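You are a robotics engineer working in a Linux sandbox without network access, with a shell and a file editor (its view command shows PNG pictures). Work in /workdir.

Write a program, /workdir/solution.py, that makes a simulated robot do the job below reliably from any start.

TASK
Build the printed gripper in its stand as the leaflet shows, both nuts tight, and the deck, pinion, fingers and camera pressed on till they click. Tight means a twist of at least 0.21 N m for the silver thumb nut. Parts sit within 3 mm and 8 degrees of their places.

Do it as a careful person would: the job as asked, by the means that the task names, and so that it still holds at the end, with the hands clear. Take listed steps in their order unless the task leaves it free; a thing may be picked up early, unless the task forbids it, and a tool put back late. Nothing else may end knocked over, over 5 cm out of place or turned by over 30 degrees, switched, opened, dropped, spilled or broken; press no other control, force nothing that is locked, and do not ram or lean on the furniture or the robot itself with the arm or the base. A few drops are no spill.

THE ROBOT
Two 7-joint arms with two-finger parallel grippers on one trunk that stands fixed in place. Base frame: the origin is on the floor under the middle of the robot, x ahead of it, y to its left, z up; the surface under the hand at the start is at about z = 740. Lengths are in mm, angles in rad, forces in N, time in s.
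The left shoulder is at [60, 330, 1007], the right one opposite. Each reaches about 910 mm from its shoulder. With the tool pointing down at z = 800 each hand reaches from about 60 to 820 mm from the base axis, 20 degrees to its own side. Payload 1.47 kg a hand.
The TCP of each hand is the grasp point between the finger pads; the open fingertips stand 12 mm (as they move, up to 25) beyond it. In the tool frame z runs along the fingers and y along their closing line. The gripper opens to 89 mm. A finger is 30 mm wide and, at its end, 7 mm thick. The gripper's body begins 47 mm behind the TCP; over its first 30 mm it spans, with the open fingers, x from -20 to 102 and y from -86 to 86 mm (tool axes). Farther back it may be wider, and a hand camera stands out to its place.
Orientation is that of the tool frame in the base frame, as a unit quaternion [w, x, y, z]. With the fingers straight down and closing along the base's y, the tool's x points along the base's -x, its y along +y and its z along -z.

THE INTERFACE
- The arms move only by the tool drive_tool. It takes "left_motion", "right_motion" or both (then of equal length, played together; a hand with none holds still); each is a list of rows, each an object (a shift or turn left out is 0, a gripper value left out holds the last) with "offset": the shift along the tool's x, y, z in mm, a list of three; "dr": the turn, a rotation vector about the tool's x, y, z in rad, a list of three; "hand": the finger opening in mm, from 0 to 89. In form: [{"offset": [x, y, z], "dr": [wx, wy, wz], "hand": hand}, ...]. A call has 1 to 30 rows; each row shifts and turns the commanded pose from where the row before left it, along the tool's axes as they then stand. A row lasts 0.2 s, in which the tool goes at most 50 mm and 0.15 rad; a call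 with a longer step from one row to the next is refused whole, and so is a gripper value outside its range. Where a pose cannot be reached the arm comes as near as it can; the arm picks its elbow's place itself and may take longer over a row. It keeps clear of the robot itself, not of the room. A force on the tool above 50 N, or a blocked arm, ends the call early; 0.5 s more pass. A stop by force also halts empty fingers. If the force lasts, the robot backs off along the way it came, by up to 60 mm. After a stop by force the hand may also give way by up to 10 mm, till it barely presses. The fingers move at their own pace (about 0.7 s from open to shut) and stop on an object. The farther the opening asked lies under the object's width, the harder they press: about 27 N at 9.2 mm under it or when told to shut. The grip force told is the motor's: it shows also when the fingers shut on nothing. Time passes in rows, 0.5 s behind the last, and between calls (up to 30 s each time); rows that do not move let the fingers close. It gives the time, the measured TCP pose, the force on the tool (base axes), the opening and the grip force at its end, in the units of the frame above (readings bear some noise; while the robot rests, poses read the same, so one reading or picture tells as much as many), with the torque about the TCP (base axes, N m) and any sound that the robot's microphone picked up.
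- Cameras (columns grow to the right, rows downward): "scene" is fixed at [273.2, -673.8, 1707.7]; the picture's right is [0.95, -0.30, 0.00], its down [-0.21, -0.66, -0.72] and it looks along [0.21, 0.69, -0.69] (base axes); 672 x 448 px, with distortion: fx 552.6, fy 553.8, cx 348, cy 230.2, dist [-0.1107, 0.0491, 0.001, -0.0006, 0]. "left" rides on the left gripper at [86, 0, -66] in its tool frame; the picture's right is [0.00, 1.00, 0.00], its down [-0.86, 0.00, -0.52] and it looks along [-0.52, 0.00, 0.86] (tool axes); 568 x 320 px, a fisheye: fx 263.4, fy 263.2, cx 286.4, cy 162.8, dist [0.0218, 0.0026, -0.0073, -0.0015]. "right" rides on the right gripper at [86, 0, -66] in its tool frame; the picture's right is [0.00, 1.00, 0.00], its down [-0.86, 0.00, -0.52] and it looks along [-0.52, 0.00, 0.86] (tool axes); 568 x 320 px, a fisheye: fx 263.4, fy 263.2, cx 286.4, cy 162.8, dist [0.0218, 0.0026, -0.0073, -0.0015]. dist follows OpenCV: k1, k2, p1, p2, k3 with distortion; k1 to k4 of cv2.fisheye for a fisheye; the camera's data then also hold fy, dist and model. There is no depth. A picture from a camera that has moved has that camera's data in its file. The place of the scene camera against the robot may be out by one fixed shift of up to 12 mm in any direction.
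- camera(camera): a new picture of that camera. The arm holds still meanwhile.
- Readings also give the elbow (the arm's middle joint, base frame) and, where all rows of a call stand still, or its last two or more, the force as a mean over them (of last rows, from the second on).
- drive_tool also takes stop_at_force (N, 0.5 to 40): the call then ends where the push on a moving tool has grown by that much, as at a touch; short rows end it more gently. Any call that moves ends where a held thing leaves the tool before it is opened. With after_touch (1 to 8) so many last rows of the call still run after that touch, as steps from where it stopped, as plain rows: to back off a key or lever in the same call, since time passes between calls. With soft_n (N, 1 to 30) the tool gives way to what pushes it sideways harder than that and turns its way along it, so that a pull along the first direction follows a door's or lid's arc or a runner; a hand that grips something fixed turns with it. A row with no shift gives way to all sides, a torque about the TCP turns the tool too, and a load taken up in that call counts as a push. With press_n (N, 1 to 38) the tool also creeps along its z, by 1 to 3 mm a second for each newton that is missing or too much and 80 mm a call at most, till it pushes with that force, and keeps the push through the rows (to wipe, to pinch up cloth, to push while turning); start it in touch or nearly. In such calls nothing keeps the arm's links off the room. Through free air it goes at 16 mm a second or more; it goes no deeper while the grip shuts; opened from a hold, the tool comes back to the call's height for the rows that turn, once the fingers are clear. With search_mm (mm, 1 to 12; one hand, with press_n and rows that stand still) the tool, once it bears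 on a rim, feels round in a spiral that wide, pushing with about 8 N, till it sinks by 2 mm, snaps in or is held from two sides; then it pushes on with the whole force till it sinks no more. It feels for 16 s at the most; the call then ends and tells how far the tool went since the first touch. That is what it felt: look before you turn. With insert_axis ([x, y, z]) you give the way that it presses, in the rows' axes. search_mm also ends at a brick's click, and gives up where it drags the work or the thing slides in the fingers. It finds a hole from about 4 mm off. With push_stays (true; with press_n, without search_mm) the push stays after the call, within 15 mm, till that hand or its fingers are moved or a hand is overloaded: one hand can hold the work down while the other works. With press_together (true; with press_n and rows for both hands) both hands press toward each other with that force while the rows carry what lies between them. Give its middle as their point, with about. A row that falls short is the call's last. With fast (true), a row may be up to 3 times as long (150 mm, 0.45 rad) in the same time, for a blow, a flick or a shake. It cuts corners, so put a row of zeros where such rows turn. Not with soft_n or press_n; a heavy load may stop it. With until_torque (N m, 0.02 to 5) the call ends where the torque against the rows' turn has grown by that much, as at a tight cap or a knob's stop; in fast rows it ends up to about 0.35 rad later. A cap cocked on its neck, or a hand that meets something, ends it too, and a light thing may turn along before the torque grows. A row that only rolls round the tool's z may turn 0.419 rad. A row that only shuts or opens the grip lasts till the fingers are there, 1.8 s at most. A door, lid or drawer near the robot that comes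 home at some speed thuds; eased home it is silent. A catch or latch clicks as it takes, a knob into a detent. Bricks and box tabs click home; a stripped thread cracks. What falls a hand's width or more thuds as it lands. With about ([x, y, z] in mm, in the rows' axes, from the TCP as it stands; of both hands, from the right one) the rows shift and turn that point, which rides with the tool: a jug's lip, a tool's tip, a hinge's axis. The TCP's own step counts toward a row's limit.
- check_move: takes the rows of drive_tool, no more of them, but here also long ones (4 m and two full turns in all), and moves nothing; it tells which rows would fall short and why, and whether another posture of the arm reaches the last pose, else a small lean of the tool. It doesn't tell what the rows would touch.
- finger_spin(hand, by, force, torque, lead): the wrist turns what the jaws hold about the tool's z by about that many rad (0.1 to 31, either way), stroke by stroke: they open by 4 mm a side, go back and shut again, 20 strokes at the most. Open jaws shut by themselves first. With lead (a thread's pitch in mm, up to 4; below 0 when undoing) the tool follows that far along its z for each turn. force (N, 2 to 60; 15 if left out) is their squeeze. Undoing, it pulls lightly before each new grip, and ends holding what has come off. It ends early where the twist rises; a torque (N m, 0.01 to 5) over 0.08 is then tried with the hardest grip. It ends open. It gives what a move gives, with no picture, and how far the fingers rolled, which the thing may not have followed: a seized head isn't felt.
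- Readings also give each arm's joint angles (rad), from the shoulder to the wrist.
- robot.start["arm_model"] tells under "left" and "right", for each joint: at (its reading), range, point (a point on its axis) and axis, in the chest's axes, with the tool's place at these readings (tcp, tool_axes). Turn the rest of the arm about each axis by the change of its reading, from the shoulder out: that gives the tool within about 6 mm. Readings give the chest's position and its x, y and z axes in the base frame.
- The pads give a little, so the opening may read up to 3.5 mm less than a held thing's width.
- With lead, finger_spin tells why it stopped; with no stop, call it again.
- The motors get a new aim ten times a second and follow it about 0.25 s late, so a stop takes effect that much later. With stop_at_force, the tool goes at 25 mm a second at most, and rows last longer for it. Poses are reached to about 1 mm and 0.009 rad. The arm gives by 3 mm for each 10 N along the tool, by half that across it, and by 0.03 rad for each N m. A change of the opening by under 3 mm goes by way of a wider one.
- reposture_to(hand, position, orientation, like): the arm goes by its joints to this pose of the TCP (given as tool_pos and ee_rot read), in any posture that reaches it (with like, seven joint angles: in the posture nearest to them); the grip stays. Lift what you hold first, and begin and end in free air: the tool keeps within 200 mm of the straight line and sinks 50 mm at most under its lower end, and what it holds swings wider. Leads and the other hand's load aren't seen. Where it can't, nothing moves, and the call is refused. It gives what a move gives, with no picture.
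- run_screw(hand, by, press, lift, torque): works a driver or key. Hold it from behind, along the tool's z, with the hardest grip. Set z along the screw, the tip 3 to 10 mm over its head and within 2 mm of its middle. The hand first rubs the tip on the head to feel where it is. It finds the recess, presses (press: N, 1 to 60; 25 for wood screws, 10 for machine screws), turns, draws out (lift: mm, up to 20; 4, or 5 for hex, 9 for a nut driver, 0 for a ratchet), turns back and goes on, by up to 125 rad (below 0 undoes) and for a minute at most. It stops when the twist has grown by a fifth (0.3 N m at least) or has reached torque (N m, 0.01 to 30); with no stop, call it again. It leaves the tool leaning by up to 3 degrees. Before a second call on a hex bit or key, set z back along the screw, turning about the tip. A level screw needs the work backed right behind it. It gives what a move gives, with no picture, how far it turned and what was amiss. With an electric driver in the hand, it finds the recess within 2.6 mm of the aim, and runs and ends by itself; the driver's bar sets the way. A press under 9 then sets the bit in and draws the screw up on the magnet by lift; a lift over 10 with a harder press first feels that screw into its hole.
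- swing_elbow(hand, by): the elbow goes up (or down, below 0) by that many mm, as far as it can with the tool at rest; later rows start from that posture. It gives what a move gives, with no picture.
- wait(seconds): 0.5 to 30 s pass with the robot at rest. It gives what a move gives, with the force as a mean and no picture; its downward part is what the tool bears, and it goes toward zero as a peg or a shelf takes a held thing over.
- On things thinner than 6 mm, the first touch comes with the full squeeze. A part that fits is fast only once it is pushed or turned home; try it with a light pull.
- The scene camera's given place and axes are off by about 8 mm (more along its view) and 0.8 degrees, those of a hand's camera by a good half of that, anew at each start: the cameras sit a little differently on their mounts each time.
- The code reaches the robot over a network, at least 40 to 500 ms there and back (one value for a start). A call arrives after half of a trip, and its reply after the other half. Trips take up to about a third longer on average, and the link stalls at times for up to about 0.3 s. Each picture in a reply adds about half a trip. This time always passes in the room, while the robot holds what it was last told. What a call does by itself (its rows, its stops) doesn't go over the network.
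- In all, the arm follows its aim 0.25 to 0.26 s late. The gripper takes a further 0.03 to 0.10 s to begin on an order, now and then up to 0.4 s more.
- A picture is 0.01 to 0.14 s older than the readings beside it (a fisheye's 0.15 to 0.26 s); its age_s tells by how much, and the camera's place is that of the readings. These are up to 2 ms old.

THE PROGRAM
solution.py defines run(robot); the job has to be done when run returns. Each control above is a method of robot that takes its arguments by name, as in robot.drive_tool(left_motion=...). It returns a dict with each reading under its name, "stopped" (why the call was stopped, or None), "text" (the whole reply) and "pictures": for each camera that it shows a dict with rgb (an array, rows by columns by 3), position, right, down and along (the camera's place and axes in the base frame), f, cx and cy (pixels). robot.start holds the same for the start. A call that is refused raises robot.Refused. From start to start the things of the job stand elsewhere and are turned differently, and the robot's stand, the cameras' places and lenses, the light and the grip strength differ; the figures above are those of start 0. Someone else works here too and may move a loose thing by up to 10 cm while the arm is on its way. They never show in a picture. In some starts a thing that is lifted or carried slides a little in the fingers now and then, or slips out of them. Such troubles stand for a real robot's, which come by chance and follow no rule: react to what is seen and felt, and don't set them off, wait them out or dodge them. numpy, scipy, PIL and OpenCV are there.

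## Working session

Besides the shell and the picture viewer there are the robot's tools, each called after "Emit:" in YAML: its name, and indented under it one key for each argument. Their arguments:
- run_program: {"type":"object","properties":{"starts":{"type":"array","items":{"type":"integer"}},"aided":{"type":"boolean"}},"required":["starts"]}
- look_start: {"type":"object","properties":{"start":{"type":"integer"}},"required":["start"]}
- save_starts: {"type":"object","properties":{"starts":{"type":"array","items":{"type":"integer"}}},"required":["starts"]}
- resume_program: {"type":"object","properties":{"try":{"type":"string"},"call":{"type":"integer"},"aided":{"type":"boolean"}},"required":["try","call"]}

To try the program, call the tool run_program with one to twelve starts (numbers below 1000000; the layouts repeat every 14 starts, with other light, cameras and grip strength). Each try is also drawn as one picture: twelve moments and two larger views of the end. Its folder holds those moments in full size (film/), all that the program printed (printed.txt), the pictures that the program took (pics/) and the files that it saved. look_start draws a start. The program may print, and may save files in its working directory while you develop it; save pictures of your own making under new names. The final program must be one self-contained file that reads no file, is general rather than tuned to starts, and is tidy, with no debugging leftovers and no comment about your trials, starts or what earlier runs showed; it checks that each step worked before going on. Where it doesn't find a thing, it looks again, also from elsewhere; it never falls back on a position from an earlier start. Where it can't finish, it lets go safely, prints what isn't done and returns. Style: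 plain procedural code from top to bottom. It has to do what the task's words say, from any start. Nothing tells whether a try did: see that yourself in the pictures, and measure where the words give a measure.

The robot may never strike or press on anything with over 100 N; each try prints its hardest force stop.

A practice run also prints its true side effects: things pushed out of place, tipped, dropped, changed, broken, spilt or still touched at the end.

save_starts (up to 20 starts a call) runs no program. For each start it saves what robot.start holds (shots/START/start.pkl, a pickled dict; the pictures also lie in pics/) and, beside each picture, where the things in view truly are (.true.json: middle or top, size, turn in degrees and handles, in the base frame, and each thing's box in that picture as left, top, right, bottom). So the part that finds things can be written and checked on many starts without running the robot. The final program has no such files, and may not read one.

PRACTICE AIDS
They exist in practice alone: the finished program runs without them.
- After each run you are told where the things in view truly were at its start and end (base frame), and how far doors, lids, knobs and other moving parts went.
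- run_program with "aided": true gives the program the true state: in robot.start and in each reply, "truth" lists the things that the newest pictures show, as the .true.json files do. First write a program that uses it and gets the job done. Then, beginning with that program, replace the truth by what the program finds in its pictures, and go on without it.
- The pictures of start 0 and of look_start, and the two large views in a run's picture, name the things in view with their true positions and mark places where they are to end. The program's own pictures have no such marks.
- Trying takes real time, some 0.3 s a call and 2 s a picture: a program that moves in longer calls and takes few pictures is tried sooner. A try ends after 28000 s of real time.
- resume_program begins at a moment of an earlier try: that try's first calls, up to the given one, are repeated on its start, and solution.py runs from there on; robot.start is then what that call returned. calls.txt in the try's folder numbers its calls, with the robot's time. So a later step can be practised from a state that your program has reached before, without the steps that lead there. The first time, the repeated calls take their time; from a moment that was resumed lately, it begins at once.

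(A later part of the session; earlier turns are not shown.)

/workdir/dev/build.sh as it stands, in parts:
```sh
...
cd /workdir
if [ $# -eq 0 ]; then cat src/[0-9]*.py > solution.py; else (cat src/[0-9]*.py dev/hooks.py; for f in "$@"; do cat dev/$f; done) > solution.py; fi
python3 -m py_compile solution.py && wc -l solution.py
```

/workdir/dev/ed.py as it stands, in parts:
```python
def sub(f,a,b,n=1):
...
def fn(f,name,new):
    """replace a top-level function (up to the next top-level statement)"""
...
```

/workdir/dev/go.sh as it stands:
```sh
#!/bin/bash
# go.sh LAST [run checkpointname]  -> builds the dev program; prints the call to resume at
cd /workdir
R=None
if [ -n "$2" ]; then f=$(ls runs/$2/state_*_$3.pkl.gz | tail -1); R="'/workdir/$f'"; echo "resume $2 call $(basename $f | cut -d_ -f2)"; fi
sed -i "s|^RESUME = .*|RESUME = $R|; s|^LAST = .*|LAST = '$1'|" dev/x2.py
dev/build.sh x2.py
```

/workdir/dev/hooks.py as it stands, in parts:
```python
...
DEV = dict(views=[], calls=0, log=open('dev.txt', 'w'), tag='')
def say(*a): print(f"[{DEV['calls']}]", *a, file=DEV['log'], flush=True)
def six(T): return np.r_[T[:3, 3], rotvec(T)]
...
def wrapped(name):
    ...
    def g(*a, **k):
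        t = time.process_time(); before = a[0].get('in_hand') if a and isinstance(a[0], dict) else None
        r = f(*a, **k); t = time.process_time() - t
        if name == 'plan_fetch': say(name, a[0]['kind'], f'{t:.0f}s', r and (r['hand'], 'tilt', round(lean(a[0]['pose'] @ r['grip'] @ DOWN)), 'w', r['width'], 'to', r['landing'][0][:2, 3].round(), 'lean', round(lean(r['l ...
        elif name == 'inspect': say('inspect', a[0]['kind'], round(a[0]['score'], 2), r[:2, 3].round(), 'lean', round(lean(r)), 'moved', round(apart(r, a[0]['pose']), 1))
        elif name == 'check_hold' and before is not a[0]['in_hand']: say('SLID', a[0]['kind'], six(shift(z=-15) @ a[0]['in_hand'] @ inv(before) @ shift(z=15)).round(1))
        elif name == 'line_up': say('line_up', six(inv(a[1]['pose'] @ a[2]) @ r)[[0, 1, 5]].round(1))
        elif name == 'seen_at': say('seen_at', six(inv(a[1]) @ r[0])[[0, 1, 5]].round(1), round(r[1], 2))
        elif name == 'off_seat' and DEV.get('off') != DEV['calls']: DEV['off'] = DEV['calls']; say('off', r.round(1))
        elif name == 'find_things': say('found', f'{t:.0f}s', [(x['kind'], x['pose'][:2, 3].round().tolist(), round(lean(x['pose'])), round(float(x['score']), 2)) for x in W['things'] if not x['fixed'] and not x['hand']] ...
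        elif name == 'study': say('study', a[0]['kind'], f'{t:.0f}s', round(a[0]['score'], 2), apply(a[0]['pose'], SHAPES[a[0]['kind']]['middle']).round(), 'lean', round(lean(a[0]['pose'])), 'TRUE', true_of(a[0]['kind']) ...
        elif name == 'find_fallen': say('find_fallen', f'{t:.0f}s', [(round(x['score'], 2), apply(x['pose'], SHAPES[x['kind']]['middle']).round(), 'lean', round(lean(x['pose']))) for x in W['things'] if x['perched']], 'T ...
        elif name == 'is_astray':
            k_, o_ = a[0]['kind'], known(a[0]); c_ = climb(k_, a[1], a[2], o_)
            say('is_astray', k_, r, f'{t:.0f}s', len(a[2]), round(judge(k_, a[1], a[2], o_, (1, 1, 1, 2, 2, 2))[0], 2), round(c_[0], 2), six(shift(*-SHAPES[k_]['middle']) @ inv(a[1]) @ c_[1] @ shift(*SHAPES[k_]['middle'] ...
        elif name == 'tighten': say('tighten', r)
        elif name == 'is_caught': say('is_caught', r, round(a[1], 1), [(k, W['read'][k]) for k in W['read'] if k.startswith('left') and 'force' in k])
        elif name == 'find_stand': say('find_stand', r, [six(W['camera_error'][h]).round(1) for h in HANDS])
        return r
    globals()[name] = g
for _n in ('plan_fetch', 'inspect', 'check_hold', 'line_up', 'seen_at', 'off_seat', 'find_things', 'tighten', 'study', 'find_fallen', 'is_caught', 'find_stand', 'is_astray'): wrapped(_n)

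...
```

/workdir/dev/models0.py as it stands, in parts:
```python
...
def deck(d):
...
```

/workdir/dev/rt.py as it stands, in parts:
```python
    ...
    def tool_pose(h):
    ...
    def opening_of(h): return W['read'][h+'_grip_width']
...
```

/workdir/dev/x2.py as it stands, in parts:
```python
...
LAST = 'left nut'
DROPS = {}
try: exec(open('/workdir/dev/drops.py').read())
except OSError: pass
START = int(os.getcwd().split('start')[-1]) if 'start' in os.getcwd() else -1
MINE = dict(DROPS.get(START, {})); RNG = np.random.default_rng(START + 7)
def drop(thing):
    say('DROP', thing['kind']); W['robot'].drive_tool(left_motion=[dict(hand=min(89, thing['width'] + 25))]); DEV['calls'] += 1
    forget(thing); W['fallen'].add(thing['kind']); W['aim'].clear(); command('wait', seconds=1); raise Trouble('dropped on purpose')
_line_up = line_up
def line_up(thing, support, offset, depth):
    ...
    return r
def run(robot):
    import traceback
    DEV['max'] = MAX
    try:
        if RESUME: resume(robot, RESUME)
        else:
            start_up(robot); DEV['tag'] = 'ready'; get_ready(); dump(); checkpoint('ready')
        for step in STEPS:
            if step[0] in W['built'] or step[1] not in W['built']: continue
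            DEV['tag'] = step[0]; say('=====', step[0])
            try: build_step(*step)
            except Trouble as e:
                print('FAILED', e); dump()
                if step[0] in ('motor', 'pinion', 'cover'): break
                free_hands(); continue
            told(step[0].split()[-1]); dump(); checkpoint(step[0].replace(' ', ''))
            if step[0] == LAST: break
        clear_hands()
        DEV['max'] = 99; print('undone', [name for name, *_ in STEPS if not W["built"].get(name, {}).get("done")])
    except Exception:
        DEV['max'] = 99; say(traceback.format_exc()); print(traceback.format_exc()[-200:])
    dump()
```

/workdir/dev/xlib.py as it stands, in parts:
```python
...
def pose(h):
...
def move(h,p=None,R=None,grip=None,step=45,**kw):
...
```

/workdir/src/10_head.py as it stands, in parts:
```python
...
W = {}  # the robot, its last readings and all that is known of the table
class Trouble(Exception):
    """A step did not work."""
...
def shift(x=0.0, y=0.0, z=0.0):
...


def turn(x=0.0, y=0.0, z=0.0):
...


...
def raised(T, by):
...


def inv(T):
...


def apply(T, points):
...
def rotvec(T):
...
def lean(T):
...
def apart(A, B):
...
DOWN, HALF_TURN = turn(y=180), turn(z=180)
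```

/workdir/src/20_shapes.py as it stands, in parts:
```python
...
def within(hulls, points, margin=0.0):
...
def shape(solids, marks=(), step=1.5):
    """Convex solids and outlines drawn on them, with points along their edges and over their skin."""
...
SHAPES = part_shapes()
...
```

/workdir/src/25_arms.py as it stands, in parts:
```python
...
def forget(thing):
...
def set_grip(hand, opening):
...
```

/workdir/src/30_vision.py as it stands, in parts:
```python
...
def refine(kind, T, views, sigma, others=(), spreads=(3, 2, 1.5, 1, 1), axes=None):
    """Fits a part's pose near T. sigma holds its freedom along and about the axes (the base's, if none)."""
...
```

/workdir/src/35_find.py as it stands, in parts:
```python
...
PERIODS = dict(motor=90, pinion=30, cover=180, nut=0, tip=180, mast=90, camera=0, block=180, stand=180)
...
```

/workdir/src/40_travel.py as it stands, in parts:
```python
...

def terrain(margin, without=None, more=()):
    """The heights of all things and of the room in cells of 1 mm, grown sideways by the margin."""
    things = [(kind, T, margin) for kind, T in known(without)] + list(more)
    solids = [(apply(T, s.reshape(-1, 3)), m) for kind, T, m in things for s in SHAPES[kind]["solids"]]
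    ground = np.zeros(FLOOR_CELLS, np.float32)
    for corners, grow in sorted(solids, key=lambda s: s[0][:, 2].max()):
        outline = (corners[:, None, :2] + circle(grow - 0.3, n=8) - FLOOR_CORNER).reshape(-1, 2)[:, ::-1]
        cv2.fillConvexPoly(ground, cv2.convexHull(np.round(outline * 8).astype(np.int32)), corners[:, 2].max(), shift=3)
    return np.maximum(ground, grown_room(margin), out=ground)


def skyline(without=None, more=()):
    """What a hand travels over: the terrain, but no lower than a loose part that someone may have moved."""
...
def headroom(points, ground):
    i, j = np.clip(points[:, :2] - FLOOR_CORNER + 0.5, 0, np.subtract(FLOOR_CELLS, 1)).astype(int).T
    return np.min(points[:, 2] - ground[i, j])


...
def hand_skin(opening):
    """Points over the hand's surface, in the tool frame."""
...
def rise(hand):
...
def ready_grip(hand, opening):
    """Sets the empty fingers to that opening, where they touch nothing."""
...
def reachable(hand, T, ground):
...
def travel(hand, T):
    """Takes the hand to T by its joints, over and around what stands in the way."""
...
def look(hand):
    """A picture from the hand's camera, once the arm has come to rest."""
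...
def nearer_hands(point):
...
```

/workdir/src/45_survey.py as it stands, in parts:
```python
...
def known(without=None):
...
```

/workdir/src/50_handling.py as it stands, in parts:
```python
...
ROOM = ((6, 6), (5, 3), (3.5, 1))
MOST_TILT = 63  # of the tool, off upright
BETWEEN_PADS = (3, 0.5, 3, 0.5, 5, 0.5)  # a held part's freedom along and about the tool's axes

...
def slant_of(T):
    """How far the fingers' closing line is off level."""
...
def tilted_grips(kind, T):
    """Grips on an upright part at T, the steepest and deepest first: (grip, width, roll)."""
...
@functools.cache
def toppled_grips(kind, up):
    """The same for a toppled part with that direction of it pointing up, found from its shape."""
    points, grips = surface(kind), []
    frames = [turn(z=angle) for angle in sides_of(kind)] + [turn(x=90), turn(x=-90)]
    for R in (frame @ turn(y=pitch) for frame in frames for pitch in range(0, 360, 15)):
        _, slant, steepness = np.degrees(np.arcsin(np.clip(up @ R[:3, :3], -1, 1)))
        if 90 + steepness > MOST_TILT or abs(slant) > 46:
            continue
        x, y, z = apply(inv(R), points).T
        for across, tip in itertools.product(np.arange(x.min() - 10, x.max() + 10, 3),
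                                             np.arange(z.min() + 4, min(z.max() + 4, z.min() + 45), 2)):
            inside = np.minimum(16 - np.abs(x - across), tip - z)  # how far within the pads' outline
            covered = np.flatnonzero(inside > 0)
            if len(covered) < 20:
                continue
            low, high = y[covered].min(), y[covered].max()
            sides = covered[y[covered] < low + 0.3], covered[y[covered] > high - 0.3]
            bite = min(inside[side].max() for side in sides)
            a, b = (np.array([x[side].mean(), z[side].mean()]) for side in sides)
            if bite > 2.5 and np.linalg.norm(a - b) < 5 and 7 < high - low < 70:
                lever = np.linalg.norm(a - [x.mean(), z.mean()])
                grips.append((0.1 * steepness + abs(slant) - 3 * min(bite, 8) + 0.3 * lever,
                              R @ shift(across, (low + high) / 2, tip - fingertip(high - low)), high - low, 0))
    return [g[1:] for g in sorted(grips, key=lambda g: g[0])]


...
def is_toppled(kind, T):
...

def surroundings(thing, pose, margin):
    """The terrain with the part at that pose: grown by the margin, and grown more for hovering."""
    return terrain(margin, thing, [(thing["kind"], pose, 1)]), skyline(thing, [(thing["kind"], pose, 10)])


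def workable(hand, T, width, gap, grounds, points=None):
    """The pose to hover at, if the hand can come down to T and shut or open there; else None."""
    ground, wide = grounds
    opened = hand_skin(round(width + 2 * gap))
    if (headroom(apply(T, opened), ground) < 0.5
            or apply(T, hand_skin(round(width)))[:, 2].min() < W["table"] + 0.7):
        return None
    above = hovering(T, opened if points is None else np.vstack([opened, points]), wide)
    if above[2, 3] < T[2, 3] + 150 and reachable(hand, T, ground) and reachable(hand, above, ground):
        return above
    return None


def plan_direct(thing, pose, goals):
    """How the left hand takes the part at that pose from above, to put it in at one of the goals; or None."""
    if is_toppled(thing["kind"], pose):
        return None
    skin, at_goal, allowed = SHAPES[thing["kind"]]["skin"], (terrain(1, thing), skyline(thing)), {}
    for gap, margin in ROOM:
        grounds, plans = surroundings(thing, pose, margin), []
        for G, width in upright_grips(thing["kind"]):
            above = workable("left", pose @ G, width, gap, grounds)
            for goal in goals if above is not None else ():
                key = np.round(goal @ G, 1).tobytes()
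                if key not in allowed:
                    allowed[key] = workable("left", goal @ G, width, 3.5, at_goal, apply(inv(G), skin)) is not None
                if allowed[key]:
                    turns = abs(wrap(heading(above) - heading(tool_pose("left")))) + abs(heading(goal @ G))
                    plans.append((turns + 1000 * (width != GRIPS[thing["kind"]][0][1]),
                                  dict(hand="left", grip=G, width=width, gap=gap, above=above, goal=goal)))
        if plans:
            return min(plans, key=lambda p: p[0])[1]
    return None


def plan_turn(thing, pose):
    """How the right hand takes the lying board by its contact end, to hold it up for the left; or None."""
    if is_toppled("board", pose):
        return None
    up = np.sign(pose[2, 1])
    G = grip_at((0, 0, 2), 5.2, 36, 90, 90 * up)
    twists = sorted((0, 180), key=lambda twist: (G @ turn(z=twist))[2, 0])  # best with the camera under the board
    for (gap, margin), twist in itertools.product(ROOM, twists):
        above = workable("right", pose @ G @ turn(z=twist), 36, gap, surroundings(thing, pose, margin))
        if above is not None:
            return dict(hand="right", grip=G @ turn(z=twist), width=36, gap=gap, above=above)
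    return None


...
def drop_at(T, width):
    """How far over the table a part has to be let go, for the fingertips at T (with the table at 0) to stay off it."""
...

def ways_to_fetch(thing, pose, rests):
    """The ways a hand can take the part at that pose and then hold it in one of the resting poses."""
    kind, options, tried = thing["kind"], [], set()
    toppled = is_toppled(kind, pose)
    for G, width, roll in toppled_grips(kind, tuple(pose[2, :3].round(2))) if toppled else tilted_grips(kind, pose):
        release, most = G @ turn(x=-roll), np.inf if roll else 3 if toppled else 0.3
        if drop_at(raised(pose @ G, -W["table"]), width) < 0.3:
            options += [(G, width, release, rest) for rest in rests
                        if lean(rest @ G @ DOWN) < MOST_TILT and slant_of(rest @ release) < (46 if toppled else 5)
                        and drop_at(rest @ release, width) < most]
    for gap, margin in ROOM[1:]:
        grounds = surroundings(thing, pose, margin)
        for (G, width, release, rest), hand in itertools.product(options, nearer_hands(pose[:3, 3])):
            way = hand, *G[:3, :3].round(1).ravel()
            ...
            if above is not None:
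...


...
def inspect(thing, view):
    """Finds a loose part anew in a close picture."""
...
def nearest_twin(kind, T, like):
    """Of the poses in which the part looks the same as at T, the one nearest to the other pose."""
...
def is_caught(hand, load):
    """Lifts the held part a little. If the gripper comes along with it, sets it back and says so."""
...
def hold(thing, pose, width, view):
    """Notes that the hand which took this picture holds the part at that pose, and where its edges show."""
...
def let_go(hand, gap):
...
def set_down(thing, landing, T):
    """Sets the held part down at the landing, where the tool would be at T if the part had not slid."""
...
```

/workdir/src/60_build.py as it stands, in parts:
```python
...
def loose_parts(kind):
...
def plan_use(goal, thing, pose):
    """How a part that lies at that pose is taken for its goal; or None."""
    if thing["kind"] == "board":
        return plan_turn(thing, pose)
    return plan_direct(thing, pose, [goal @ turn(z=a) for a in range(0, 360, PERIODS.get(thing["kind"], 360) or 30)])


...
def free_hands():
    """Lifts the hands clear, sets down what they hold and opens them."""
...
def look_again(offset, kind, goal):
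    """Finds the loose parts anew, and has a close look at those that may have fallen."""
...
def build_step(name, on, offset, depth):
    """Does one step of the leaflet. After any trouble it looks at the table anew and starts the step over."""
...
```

```bash
cd /workdir/dev; cp -r ../src ../tmp/src_027; python3 - <<'E'
from ed import *
sub('40_travel.py','''def terrain(margin, without=None, more=()):
    """The heights of all things and of the room in cells of 1 mm, grown sideways by the margin."""
    things = [(kind, T, margin) for kind, T in known(without)] + list(more)
''','''def terrain(margin, without=None, more=(), below=np.inf):
    """The heights of the room and of all things that begin below a level, in cells of 1 mm, grown by the margin."""
    things = [(kind, T, margin) for kind, T in known(without) if T[2, 3] < below] + list(more)
''')
sub('40_travel.py','return np.min(points[:, 2] - ground[i, j])','return np.min(points[:, 2] - ground[i, j], initial=np.inf)')
sub('50_handling.py','''BETWEEN_PADS =''','''HEADWAY = 47  # the free height under the deck
BETWEEN_PADS =''')
sub('50_handling.py','''def toppled_grips(kind, up):
    """The same for a toppled part with that direction of it pointing up, found from its shape."""''','''def shape_grips(kind, up):
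    """The same for a part with any direction of it pointing up, found from its shape."""''')
fn('50_handling.py','surroundings','''
def is_under_deck(kind, T):
    """Whether a part at T would meet the deck if it were lifted straight up."""
    skins = [apply(inv(U) @ T, SHAPES[kind]["skin"]) for k, U in known() if k == "deck" and k != kind]
    return any(within(SHAPES["deck"]["hulls"], skin[skin[:, 2] < -10] * [1, 1, 0], 4).any() for skin in skins)


def surroundings(thing, pose, margin):
    """The terrain with the part at that pose: grown by the margin, grown more for hovering, and under the deck."""
    near, wide = [(thing["kind"], pose, 1)], [(thing["kind"], pose, 10)]
    return terrain(margin, thing, near), skyline(thing, wide), terrain(margin, thing, near, W["table"] + HEADWAY)
''')
sub('50_handling.py','    ground, wide = grounds\n','    ground, wide = grounds[:2]\n')
sub('50_handling.py','''def plan_direct(thing''','''def approach(hand, kind, pose, G, width, gap, grounds, reach):
    """Where the hand hovers for the grip G, and where it comes down to slide in under the deck; or None."""
    T, opened = pose @ G, hand_skin(round(width + 2 * gap))
    side = np.cross(T[:3, 1], [0, 0, 1]) / np.hypot(*T[:2, 1])
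    for way in sorted((side, -side), key=lambda way: way @ (W["stand"] - T)[:3, 3])[:1 + (reach > 0)]:
        for out in (shift(*far * way) for far in range(0, reach + 1, 8)):
            points = apply(out @ T, opened)
            high = points[points[:, 2] > W["table"] + HEADWAY]
            if headroom(points, grounds[2]) < 0.5 or headroom(high, grounds[0]) < 0.5:
                break
            if headroom(points, grounds[0]) >= 0.5 and not is_under_deck(kind, out @ pose):
                above = workable(hand, out @ T, width, gap, grounds)
                if above is not None and reachable(hand, T, grounds[0]):
                    return above, out @ T
                break
    return None


def plan_direct(thing''')
sub('50_handling.py','''    if is_toppled(thing["kind"], pose):
        return None
    skin, at_goal''','''    skin, at_goal''')
sub('50_handling.py','''    if is_toppled("board", pose):
        return None
''','')
sub('60_build.py','''    if thing["kind"] == "board":
        return plan_turn''','''    if is_toppled(thing["kind"], pose) or is_under_deck(thing["kind"], pose):
        return None
    if thing["kind"] == "board":
        return plan_turn''')
fn('50_handling.py','ways_to_fetch','''
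def grips_for(kind, pose, rests, grips):
    """Those of the grips by which a part at that pose can be held in a resting pose: (grip, width, release, rest)."""
    toppled, options = is_toppled(kind, pose), []
    for G, width, roll in grips:
        release, most = G @ turn(x=-roll), np.inf if roll else 3 if toppled else 0.3
        if drop_at(raised(pose @ G, -W["table"]), width) < 0.3:
            options += [(G, width, release, rest) for rest in rests
                        if lean(rest @ G @ DOWN) < MOST_TILT and slant_of(rest @ release) < (46 if toppled else 5)
                        and drop_at(rest @ release, width) < most]
    return options


def ways_to_fetch(thing, pose, rests):
    """The ways a hand can take the part at that pose and then hold it in one of the resting poses."""
    kind, tried = thing["kind"], set()
    for by_shape in (False, True)[int(is_toppled(kind, pose)):]:
        grips = shape_grips(kind, tuple(pose[2, :3].round(2))) if by_shape else tilted_grips(kind, pose)
        options = grips_for(kind, pose, rests, grips)
        for reach, (gap, margin) in itertools.product((0, 80)[:1 + by_shape], ROOM[1:]):
            grounds = surroundings(thing, pose, margin)
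            for (G, width, release, rest), hand in itertools.product(options, nearer_hands(pose[:3, 3])):
                way = hand, *G[:3, :3].round(1).ravel()
                poses = None if way in tried else approach(hand, kind, pose, G, width, gap, grounds, reach)
                if poses is not None:
                    tried.add(way)
                    yield dict(hand=hand, grip=G, width=width, gap=gap, above=poses[0], release=release, rest=rest)
''')
fn('50_handling.py','take','''
def shut_on(thing, plan, beside):
    """Slides the lowered hand up to the part, shuts it and slides back. Tells whether it holds the part."""
    hand, kind, width, T = plan["hand"], thing["kind"], plan["width"], thing["pose"] @ plan["grip"]
    sliding = apart(beside, T) > 1
    try:
        if sliding and move(hand, T, step=3, stop_at_force=3) and apart(tool_pose(hand), T) > 3:
            return False
        set_grip(hand, width - 10)
        if not width - 6 < opening_of(hand) < width + 4:
            set_grip(hand, width + 2 * plan["gap"])
            return False
        view = look(hand)
        freedom = (2, 2, 0, 0, 0, 4 * (PERIODS.get(kind) != 0))
        hold(thing, refine(kind, thing["pose"], [view], freedom, known(thing))[0], width, view)
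        return True
    finally:
        if sliding:
            move(hand, raised(beside, 1.5), step=3)


def take(thing, plan):
    """Takes a part as planned. Returns False, with nothing taken, if it doesn't lie as the plan expects."""
    hand, kind, width, gap = plan["hand"], thing["kind"], plan["width"], plan["gap"]
    ready_grip(hand, width + 2 * gap)
    travel(hand, plan["above"])
    expected = thing["pose"]
    thing["pose"] = pose = nearest_twin(kind, inspect(thing, look(hand)), expected)
    poses = approach(hand, kind, pose, plan["grip"], width, gap, surroundings(thing, pose, 1), 80)
    if poses is None or apart(expected, pose) > 8 or np.linalg.norm(rotvec(inv(expected) @ pose)) > 20:
        return False
    above, beside = poses
    stopped = move(hand, above) or move(hand, beside, step=4, stop_at_force=8)
    if stopped and tool_pose(hand)[2, 3] > beside[2, 3] + 3 or not shut_on(thing, plan, beside):
        move(hand, above)
        W["fallen"].add(kind)
        raise Trouble(f"the fingers {'met something over' if stopped else 'did not shut on'} the {kind}")
    if thing["perched"] and kind != "motor" and is_caught(hand, 0):
        let_go(hand, gap)
        thing.update(fixed=True, perched=False)
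        raise Trouble(f"the {kind} is stuck on the gripper")
    rise(hand)
    return True
''')
E
grep -n toppled_grips ../src/*; timeout 570 python3 p4.py 027_start112 upright 50 > ../tmp/a.txt & timeout 570 python3 p4.py 027_start112 toppled 30 pinion frontrack leftnut leftfinger lefttip mast camera > ../tmp/b.txt; wait; cat ../tmp/a.txt; echo; cat ../tmp/b.txt
```

```text
case 0 of 50 under 0 1s worst 0s []
motor 0 of 50 under 0 1s worst 0s []
deck 0 of 50 under 0 1s worst 0s []
pinion 0 of 50 under 0 51s worst 5s []
front rack 0 of 50 under 0 52s worst 6s []
cover 0 of 50 under 0 14s worst 2s []
left nut 0 of 50 under 0 91s worst 8s []
left finger 0 of 50 under 0 45s worst 9s []
left tip 0 of 50 under 0 45s worst 4s []
board 0 of 50 under 0 25s worst 1s []
mast 0 of 50 under 0 29s worst 9s []
camera 0 of 50 under 0 65s worst 6s []

pinion 1 of 30 under 1 93s worst 13s [(87, 22, 112, 'U')]
front rack 0 of 30 under 0 39s worst 4s []
left nut 2 of 30 under 1 69s worst 10s [(87, 22, -68, 'U'), (1, -81, 178, '')]
left finger 0 of 30 under 0 82s worst 10s []
left tip 0 of 30 under 0 46s worst 5s []
mast 0 of 30 under 0 33s worst 3s []
camera 0 of 30 under 0 94s worst 8s []
```

```bash
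cd /workdir/dev; python3 - <<'E'
from ed import *
sub('40_travel.py','for kind, T in known(without) if T[2, 3] < below] + list(more)','for kind, T in known(without)] + list(more)')
sub('40_travel.py','''    for corners, grow in sorted(solids, key=lambda s: s[0][:, 2].max()):''','''    for corners, grow in sorted((s for s in solids if s[0][:, 2].min() < below), key=lambda s: s[0][:, 2].max()):''')
sub('40_travel.py','of all things that begin below a level','of all that begins below a level')
sub('50_handling.py','''    skins = [apply(inv(U) @ T, SHAPES[kind]["skin"]) for k, U in known() if k == "deck" and k != kind]
''','''    decks = [t["pose"] for t in W["things"] if t["kind"] == "deck" and t["fixed"]]
    skins = [apply(inv(deck) @ T, SHAPES[kind]["skin"]) for deck in decks]
''')
sub('50_handling.py','"""Slides the lowered hand up to the part, shuts it and slides back. Tells whether it holds the part."""','"""Shuts the lowered hand on the part, sliding in and out if it came down beside. Tells whether it holds it."""')
s=open('x2.py').read()
s=s.replace("def run(robot):","""_make_room = make_room
def make_room():
    if 'hidden' not in DEV: _make_room()
def hide(kind, x, y, side):
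    for _ in range(3):
        try:
            thing = min((t for t in loose_parts(kind) if not t.get('hidden')), key=lambda t: apart(t['pose'], W['stand'])); skin = SHAPES[kind]['skin']
            grounds = terrain(2, thing), skyline(thing)
            for plan in itertools.islice(ways_to_fetch(thing, thing['pose'], (side_rests if side else upright_rests)(kind)), 60):
                rest, w = plan['rest'], plan['width']; G = inv(rest) @ raised(rest @ plan['release'], drop_at(rest @ plan['release'], w))
                P = next((P for a in RNG.permutation(24) * 15 for P in [W['stand'] @ shift(x, y) @ turn(z=a) @ rest] if headroom(apply(P, skin), grounds[0]) > -1 and workable(plan['hand'], P @ G, w, 4, grounds, apply(inv(G), skin)) is not None), None)
                if P is not None: break
            else: return say('HIDE no way', kind)
            if take(thing, plan):
                set_down(thing, P, P @ G); thing['hidden'] = True; return say('HIDDEN', kind, six(inv(W['stand']) @ P).round())
        except Trouble as e: say('HIDE', e); free_hands(); look_again(0, kind, W['stand'])
def run(robot):""")
s=s.replace("""            try: build_step(*step)
""","""            if step[0] == 'deck' and 'hide' in MINE:
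                make_room(); DEV['hidden'] = 1
                for h in MINE['hide']: hide(*h)
            if step[0] == 'pinion':
                for t in [t for t in W['things'] if t.get('hidden')]: forget(t); W['fallen'].add(t['kind'])
            try: build_step(*step)
""")
open('x2.py','w').write(s)
h=open('hooks.py').read()
h=h.replace("        elif name == 'tighten'","        elif name == 'shut_on' and apart(a[2], before2) > 1: say('SLIDE IN', a[0]['kind'], r, round(apart(a[2], before2)), 'tilt', round(lean(before2 @ DOWN)))\n        elif name == 'tighten'")
h=h.replace("        r = f(*a, **k); t =","        before2 = a[0]['pose'] @ a[1]['grip'] if name == 'shut_on' else None\n        r = f(*a, **k); t =")
h=h.replace("'find_stand', 'is_astray'):","'find_stand', 'is_astray', 'shut_on'):")
open('hooks.py','w').write(h)
open('drops.py','w').write('''DROPS = {
 42: {'hide': [('pinion', 92, -20, 0), ('rack', -8, -62, 0)]},
 43: {'hide': [('tip', -92, 22, 0), ('nut', 10, -59, 0)]},
 44: {'hide': [('camera', -70, -38, 0), ('rack', 90, -30, 1)]},
 45: {'hide': [('nut', -76, -30, 0), ('tip', 70, -32, 1)]},
 46: {'hide': [('pinion', -68, 32, 0), ('mast', 85, -35, 1), ('tip', 4, -60, 0)]},
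 47: {'hide': [('finger', -88, -42, 1), ('board', 85, -42, 0), ('camera', 15, 59, 0)]},
}
''')
E
cd ..; dev/go.sh camera
```

```text
2143 solution.py
```

Emit:
run_program:
  starts: [42,43,44,45,46,47]
  aided: true

```text
start 42: the program ran to its end; ended at 985 s after 590 calls; force stops 0; side effects: none; picture: runs/028_start42/film.png
truly, at the start (base frame, mm): motor case middle [453.0, 391.0, 764.0], turned 92.0 degrees; stepper motor middle [681.0, 48.0, 770.0], turned -40.0 degrees; deck cover middle [756.0, 124.0, 756.0], turned -88.0 degrees; camera mast middle [767.0, -107.0, 773.0], turned -78.0 degrees; driver board middle [509.0, -21.0, 746.0], turned -180.0 degrees; toothed rack middle [559.0, 35.0, 759.0], turned 11.0 degrees; rubber tip middle [431.0, 187.0, 752.0], turned 28.0 degrees; toothed rack middle [485.0, 84.0, 759.0], turned 2.0 degrees; rubber tip middle [502.0, 270.0, 752.0], turned -103.0 degrees; slide deck middle [708.0, 379.0, 755.0], turned -84.0 degrees; pinion middle [429.0, 294.0, 751.0], turned 73.0 degrees; wrist camera middle [424.0, 98.0, 753.0], turned -171.0 degrees; gripper finger middle [569.0, 297.0, 769.0], turned -104.0 degrees; silver thumb nut middle [567.0, -14.0, 751.0], turned 158.0 degrees; gripper finger middle [408.0, -95.0, 769.0], turned -45.0 degrees; silver thumb nut middle [683.0, 112.0, 751.0], turned -18.0 degrees
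truly, at the end (base frame, mm): motor case middle [605.0, 140.0, 772.0], turned -89.0 degrees; stepper motor middle [605.0, 140.0, 783.0], turned -89.0 degrees; deck cover middle [371.0, -221.0, 742.0], turned -90.0 degrees; camera mast middle [767.0, -107.0, 773.0], turned -78.0 degrees; driver board middle [509.0, -21.0, 746.0], turned -180.0 degrees; toothed rack middle [392.0, -1.0, 759.0], turned 0.0 degrees; rubber tip middle [431.0, 187.0, 752.0], turned 28.0 degrees; toothed rack middle [544.0, 148.0, 759.0], turned 105.0 degrees; rubber tip middle [502.0, 270.0, 752.0], turned -103.0 degrees; slide deck middle [602.0, 140.0, 805.0], turned -89.0 degrees; pinion middle [586.0, 48.0, 751.0], turned 45.0 degrees; wrist camera middle [424.0, 98.0, 753.0], turned -171.0 degrees; gripper finger middle [569.0, 297.0, 769.0], turned -104.0 degrees; silver thumb nut middle [567.0, -14.0, 751.0], turned 158.0 degrees; gripper finger middle [408.0, -95.0, 769.0], turned -45.0 degrees; silver thumb nut middle [683.0, 112.0, 751.0], turned -18.0 degrees
pinion: no pinion was seen
pinion: the pinion is not as it was
pinion: the pinion is not as it was
pinion: the pinion is not as it was
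pinion: the pinion is not as it was
pinion: the pinion is not as it was
pinion: the pinion is not as it was
FAILED the pinion could not be put in
undone ['pinion', 'back rack', 'front rack', 'cover', 'right nut', 'left nut', 'right finger', 'left finger', 'right tip', 'left tip', 'board', 'mast', 'camera']

start 43: the program ran to its end; ended at 1561 s after 796 calls; force stops 0; side effects: none; picture: runs/028_start43/film.png
truly, at the start (base frame, mm): motor case middle [482.0, 301.0, 764.0], turned 116.0 degrees; stepper motor middle [564.0, 354.0, 770.0], turned 4.0 degrees; deck cover middle [748.0, 123.0, 756.0], turned -96.0 degrees; camera mast middle [695.0, -92.0, 773.0], turned -76.0 degrees; driver board middle [471.0, -23.0, 746.0], turned -169.0 degrees; toothed rack middle [491.0, 408.0, 759.0], turned -46.0 degrees; rubber tip middle [555.0, 251.0, 752.0], turned 106.0 degrees; toothed rack middle [656.0, 70.0, 759.0], turned 137.0 degrees; rubber tip middle [665.0, 212.0, 752.0], turned 54.0 degrees; slide deck middle [715.0, 336.0, 755.0], turned 45.0 degrees; pinion middle [498.0, 118.0, 751.0], turned 91.0 degrees; wrist camera middle [588.0, 20.0, 753.0], turned -8.0 degrees; gripper finger middle [447.0, 200.0, 769.0], turned 69.0 degrees; silver thumb nut middle [500.0, 50.0, 751.0], turned 121.0 degrees; gripper finger middle [516.0, -228.0, 769.0], turned -154.0 degrees; silver thumb nut middle [648.0, -159.0, 751.0], turned -102.0 degrees
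truly, at the end (base frame, mm): motor case middle [605.0, 140.0, 772.0], turned -90.0 degrees; deck cover middle [606.0, 140.0, 811.0], turned -89.0 degrees; camera mast middle [567.0, 139.0, 823.0], turned -87.0 degrees; driver board middle [641.0, 140.0, 813.0], turned -89.0 degrees; rubber tip middle [607.0, 160.0, 868.0], turned -89.0 degrees; rubber tip middle [604.0, 122.0, 868.0], turned -89.0 degrees; slide deck middle [603.0, 140.0, 805.0], turned -89.0 degrees; pinion middle [606.0, 140.0, 807.0], turned 180.0 degrees; wrist camera middle [567.0, 139.0, 856.0], turned 88.0 degrees; gripper finger middle [614.0, 114.0, 847.0], turned -89.0 degrees; silver thumb nut middle [605.0, 214.0, 825.0], turned -80.0 degrees; gripper finger middle [597.0, 167.0, 847.0], turned 91.0 degrees; silver thumb nut middle [606.0, 66.0, 825.0], turned -122.0 degrees; brown mailer left front ear middle [486.0, -484.0, 741.0], turned to -0.0 degrees (shut 90.0, open 0.0); address label middle [576.0, -285.0, 815.0], turned -90.0 degrees; brown mailer left inner wall middle [575.0, -406.0, 741.0], turned to 0.0 degrees (shut 90.0, open 0.0)
truly, parts that move: brown mailer left front ear turns from 90 (shut) to 0 (open) degrees: -0 at the start, -0 to -0 on the way, -0 at the end; brown mailer left inner wall turns from 90 (shut) to 0 (open) degrees: 0 at the start, 0 to 0 on the way, 0 at the end
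motor: the motor is not as it was
left nut: no nut was seen
undone []

start 44: the program ran to its end; ended at 3614 s after 1999 calls; force stops 0; side effects: none; picture: runs/028_start44/film.png
truly, at the start (base frame, mm): motor case middle [400.0, 363.0, 764.0], turned -155.0 degrees; stepper motor middle [700.0, 533.0, 770.0], turned 150.0 degrees; deck cover middle [747.0, 135.0, 756.0], turned -91.0 degrees; camera mast middle [662.0, 83.0, 773.0], turned -81.0 degrees; driver board middle [444.0, 200.0, 746.0], turned -33.0 degrees; toothed rack middle [551.0, 475.0, 759.0], turned 65.0 degrees; rubber tip middle [436.0, 90.0, 752.0], turned -156.0 degrees; toothed rack middle [593.0, 382.0, 759.0], turned -137.0 degrees; rubber tip middle [330.0, 122.0, 752.0], turned -60.0 degrees; slide deck middle [734.0, 398.0, 755.0], turned -38.0 degrees; pinion middle [537.0, 176.0, 751.0], turned 17.0 degrees; wrist camera middle [645.0, -34.0, 753.0], turned -174.0 degrees; gripper finger middle [370.0, -18.0, 769.0], turned 2.0 degrees; silver thumb nut middle [475.0, 138.0, 751.0], turned 88.0 degrees; gripper finger middle [832.0, -85.0, 769.0], turned 171.0 degrees; silver thumb nut middle [589.0, 75.0, 751.0], turned -130.0 degrees
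truly, at the end (base frame, mm): deck cover middle [604.0, 239.0, 811.0], turned -89.0 degrees; camera mast middle [567.0, 239.0, 823.0], turned 2.0 degrees; driver board middle [643.0, 240.0, 813.0], turned -89.0 degrees; rubber tip middle [602.0, 221.0, 868.0], turned -89.0 degrees; toothed rack middle [496.0, 29.0, 748.0], turned 61.0 degrees; rubber tip middle [330.0, 122.0, 752.0], turned -60.0 degrees; slide deck middle [602.0, 240.0, 805.0], turned -89.0 degrees; pinion middle [605.0, 240.0, 807.0], turned -180.0 degrees; wrist camera middle [567.0, 239.0, 856.0], turned -56.0 degrees; gripper finger middle [613.0, 213.0, 847.0], turned -89.0 degrees; silver thumb nut middle [604.0, 314.0, 825.0], turned -147.0 degrees; gripper finger middle [832.0, -85.0, 769.0], turned 171.0 degrees; silver thumb nut middle [606.0, 166.0, 825.0], turned -112.0 degrees; brown mailer left front ear middle [486.0, -384.0, 741.0], turned to -0.0 degrees (shut 90.0, open 0.0); brown mailer front wall middle [485.0, -500.0, 741.0], turned to 0.0 degrees (shut 90.0, open 0.0); brown mailer left outer wall middle [575.0, -375.0, 741.0], turned to -0.0 degrees (shut 90.0, open 0.0)
truly, parts that move: brown mailer left front ear turns from 90 (shut) to 0 (open) degrees: -0 at the start, -0 to -0 on the way, -0 at the end; brown mailer front wall turns from 90 (shut) to 0 (open) degrees: 0 at the start, 0 to 0 on the way, 0 at the end; brown mailer left outer wall turns from 90 (shut) to 0 (open) degrees: -0 at the start, -0 to -0 on the way, -0 at the end
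pinion: the fingers met something over the pinion
front rack: the fingers did not shut on the rack
front rack: the rack is not as it was
front rack: the fingers did not shut on the rack
front rack: the fingers did not shut on the rack
front rack: the rack could not be taken
front rack: the rack could not be taken
front rack: the rack could not be taken
FAILED the front rack could not be put in
right tip: the tip is not as it was
board: the board did not go in
camera: the camera is not as it was
undone ['front rack', 'left finger', 'left tip']

start 45: the program ran to its end; ended at 2241 s after 1204 calls; force stops 0; side effects: none; picture: runs/028_start45/film.png
truly, at the start (base frame, mm): motor case middle [478.0, -11.0, 764.0], turned -84.0 degrees; stepper motor middle [599.0, -37.0, 770.0], turned -49.0 degrees; deck cover middle [782.0, 93.0, 756.0], turned -90.0 degrees; camera mast middle [761.0, -113.0, 773.0], turned -112.0 degrees; driver board middle [677.0, -9.0, 746.0], turned 172.0 degrees; toothed rack middle [503.0, 385.0, 759.0], turned -58.0 degrees; rubber tip middle [526.0, 82.0, 752.0], turned 95.0 degrees; toothed rack middle [396.0, 202.0, 759.0], turned 173.0 degrees; rubber tip middle [698.0, 89.0, 752.0], turned 5.0 degrees; slide deck middle [733.0, 333.0, 755.0], turned -112.0 degrees; pinion middle [438.0, 339.0, 751.0], turned 173.0 degrees; wrist camera middle [763.0, -239.0, 753.0], turned -26.0 degrees; gripper finger middle [626.0, -117.0, 769.0], turned -153.0 degrees; silver thumb nut middle [468.0, 179.0, 751.0], turned -130.0 degrees; gripper finger middle [492.0, 286.0, 769.0], turned 176.0 degrees; silver thumb nut middle [664.0, -183.0, 751.0], turned -66.0 degrees
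truly, at the end (base frame, mm): deck cover middle [606.0, 140.0, 811.0], turned 90.0 degrees; camera mast middle [568.0, 140.0, 823.0], turned -92.0 degrees; driver board middle [643.0, 140.0, 813.0], turned -90.0 degrees; rubber tip middle [609.0, 161.0, 868.0], turned -89.0 degrees; rubber tip middle [602.0, 122.0, 868.0], turned 91.0 degrees; slide deck middle [603.0, 140.0, 805.0], turned -90.0 degrees; pinion middle [605.0, 140.0, 807.0], turned -91.0 degrees; wrist camera middle [568.0, 140.0, 856.0], turned -25.0 degrees; gripper finger middle [598.0, 168.0, 847.0], turned 91.0 degrees; silver thumb nut middle [575.0, 217.0, 751.0], turned -76.0 degrees; gripper finger middle [613.0, 113.0, 847.0], turned -89.0 degrees; silver thumb nut middle [606.0, 66.0, 825.0], turned -102.0 degrees; brown mailer left front ear middle [486.0, -484.0, 741.0], turned to -0.0 degrees (shut 90.0, open 0.0); address label middle [576.0, -285.0, 815.0], turned -90.0 degrees; brown mailer left inner wall middle [575.0, -406.0, 741.0], turned to 0.0 degrees (shut 90.0, open 0.0); brown mailer front wall middle [485.0, -600.0, 741.0], turned to 0.0 degrees (shut 90.0, open 0.0)
truly, parts that move: brown mailer left front ear turns from 90 (shut) to 0 (open) degrees: -0 at the start, -0 to -0 on the way, -0 at the end; brown mailer left inner wall turns from 90 (shut) to 0 (open) degrees: 0 at the start, 0 to 0 on the way, 0 at the end; brown mailer front wall turns from 90 (shut) to 0 (open) degrees: 0 at the start, 0 to 0 on the way, 0 at the end
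left nut: no nut was seen
left nut: no nut was seen
left nut: no nut was seen
left nut: no nut was seen
left nut: no nut was seen
left nut: no nut was seen
left nut: no nut was seen
FAILED the left nut could not be put in
undone ['left nut']

start 46: the program ran to its end; ended at 1759 s after 903 calls; force stops 0; side effects: none; picture: runs/028_start46/film.png
truly, at the start (base frame, mm): motor case middle [480.0, 154.0, 764.0], turned 152.0 degrees; stepper motor middle [485.0, 417.0, 770.0], turned 14.0 degrees; deck cover middle [753.0, 86.0, 756.0], turned -93.0 degrees; camera mast middle [662.0, -67.0, 773.0], turned -83.0 degrees; driver board middle [778.0, -51.0, 746.0], turned 2.0 degrees; toothed rack middle [420.0, 244.0, 759.0], turned 100.0 degrees; rubber tip middle [730.0, -149.0, 752.0], turned 117.0 degrees; toothed rack middle [591.0, 23.0, 759.0], turned 56.0 degrees; rubber tip middle [661.0, -175.0, 752.0], turned 175.0 degrees; slide deck middle [602.0, 321.0, 755.0], turned 68.0 degrees; pinion middle [733.0, 342.0, 751.0], turned -23.0 degrees; wrist camera middle [650.0, 52.0, 753.0], turned -137.0 degrees; gripper finger middle [574.0, -61.0, 769.0], turned 27.0 degrees; silver thumb nut middle [736.0, 210.0, 751.0], turned 177.0 degrees; gripper finger middle [480.0, -99.0, 769.0], turned 80.0 degrees; silver thumb nut middle [483.0, 18.0, 751.0], turned 96.0 degrees
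truly, at the end (base frame, mm): motor case middle [605.0, 140.0, 772.0], turned -90.0 degrees; deck cover middle [606.0, 139.0, 811.0], turned 90.0 degrees; camera mast middle [568.0, 140.0, 823.0], turned 0.0 degrees; driver board middle [642.0, 140.0, 813.0], turned -90.0 degrees; rubber tip middle [603.0, 120.0, 868.0], turned 90.0 degrees; rubber tip middle [608.0, 159.0, 868.0], turned -91.0 degrees; slide deck middle [603.0, 140.0, 805.0], turned -90.0 degrees; pinion middle [606.0, 140.0, 807.0], turned -30.0 degrees; wrist camera middle [568.0, 140.0, 856.0], turned -81.0 degrees; gripper finger middle [613.0, 112.0, 847.0], turned -90.0 degrees; silver thumb nut middle [606.0, 214.0, 825.0], turned -42.0 degrees; gripper finger middle [598.0, 167.0, 847.0], turned 90.0 degrees; silver thumb nut middle [605.0, 66.0, 825.0], turned 100.0 degrees; brown mailer left front ear middle [486.0, -484.0, 741.0], turned to -0.0 degrees (shut 90.0, open 0.0); address label middle [576.0, -285.0, 815.0], turned -90.0 degrees; brown mailer left inner wall middle [575.0, -406.0, 741.0], turned to 0.0 degrees (shut 90.0, open 0.0)
truly, parts that move: brown mailer left front ear turns from 90 (shut) to 0 (open) degrees: -0 at the start, -0 to -0 on the way, -0 at the end; brown mailer left inner wall turns from 90 (shut) to 0 (open) degrees: 0 at the start, 0 to 0 on the way, 0 at the end
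pinion: no pinion was seen
board: the fingers did not shut on the board
undone []

start 47: the program ran to its end; ended at 2264 s after 1162 calls; force stops 0; side effects: none; picture: runs/028_start47/film.png
truly, at the start (base frame, mm): motor case middle [461.0, 176.0, 764.0], turned 109.0 degrees; stepper motor middle [469.0, -3.0, 770.0], turned -90.0 degrees; deck cover middle [789.0, 106.0, 756.0], turned -95.0 degrees; camera mast middle [797.0, -132.0, 773.0], turned -81.0 degrees; driver board middle [621.0, 278.0, 746.0], turned -58.0 degrees; toothed rack middle [399.0, 356.0, 759.0], turned 25.0 degrees; rubber tip middle [715.0, -43.0, 752.0], turned 55.0 degrees; toothed rack middle [555.0, 41.0, 759.0], turned -160.0 degrees; rubber tip middle [693.0, -131.0, 752.0], turned 133.0 degrees; slide deck middle [745.0, 355.0, 755.0], turned -78.0 degrees; pinion middle [587.0, 412.0, 751.0], turned 144.0 degrees; wrist camera middle [694.0, 178.0, 753.0], turned -84.0 degrees; gripper finger middle [397.0, 164.0, 769.0], turned -179.0 degrees; silver thumb nut middle [721.0, 43.0, 751.0], turned -178.0 degrees; gripper finger middle [431.0, 90.0, 769.0], turned -56.0 degrees; silver thumb nut middle [628.0, 9.0, 751.0], turned -15.0 degrees
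truly, at the end (base frame, mm): motor case middle [605.0, 140.0, 772.0], turned -90.0 degrees; deck cover middle [605.0, 139.0, 811.0], turned 90.0 degrees; camera mast middle [568.0, 140.0, 823.0], turned -91.0 degrees; driver board middle [642.0, 140.0, 813.0], turned -90.0 degrees; rubber tip middle [603.0, 121.0, 868.0], turned -90.0 degrees; rubber tip middle [608.0, 158.0, 868.0], turned 91.0 degrees; slide deck middle [603.0, 140.0, 805.0], turned -90.0 degrees; pinion middle [606.0, 140.0, 807.0], turned -89.0 degrees; wrist camera middle [568.0, 140.0, 856.0], turned 115.0 degrees; gripper finger middle [613.0, 113.0, 847.0], turned -90.0 degrees; silver thumb nut middle [605.0, 214.0, 825.0], turned -150.0 degrees; gripper finger middle [598.0, 166.0, 847.0], turned 91.0 degrees; silver thumb nut middle [605.0, 66.0, 825.0], turned -5.0 degrees; brown mailer left front ear middle [486.0, -484.0, 741.0], turned to -0.0 degrees (shut 90.0, open 0.0); address label middle [576.0, -285.0, 815.0], turned -90.0 degrees; brown mailer left inner wall middle [575.0, -406.0, 741.0], turned to 0.0 degrees (shut 90.0, open 0.0)
truly, parts that move: brown mailer left front ear turns from 90 (shut) to 0 (open) degrees: -0 at the start, -0 to -0 on the way, -0 at the end; brown mailer left inner wall turns from 90 (shut) to 0 (open) degrees: 0 at the start, 0 to 0 on the way, 0 at the end
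case: the case slipped out of the fingers
case: no case was seen
left finger: no finger was seen
board: the board did not go in
undone []
```

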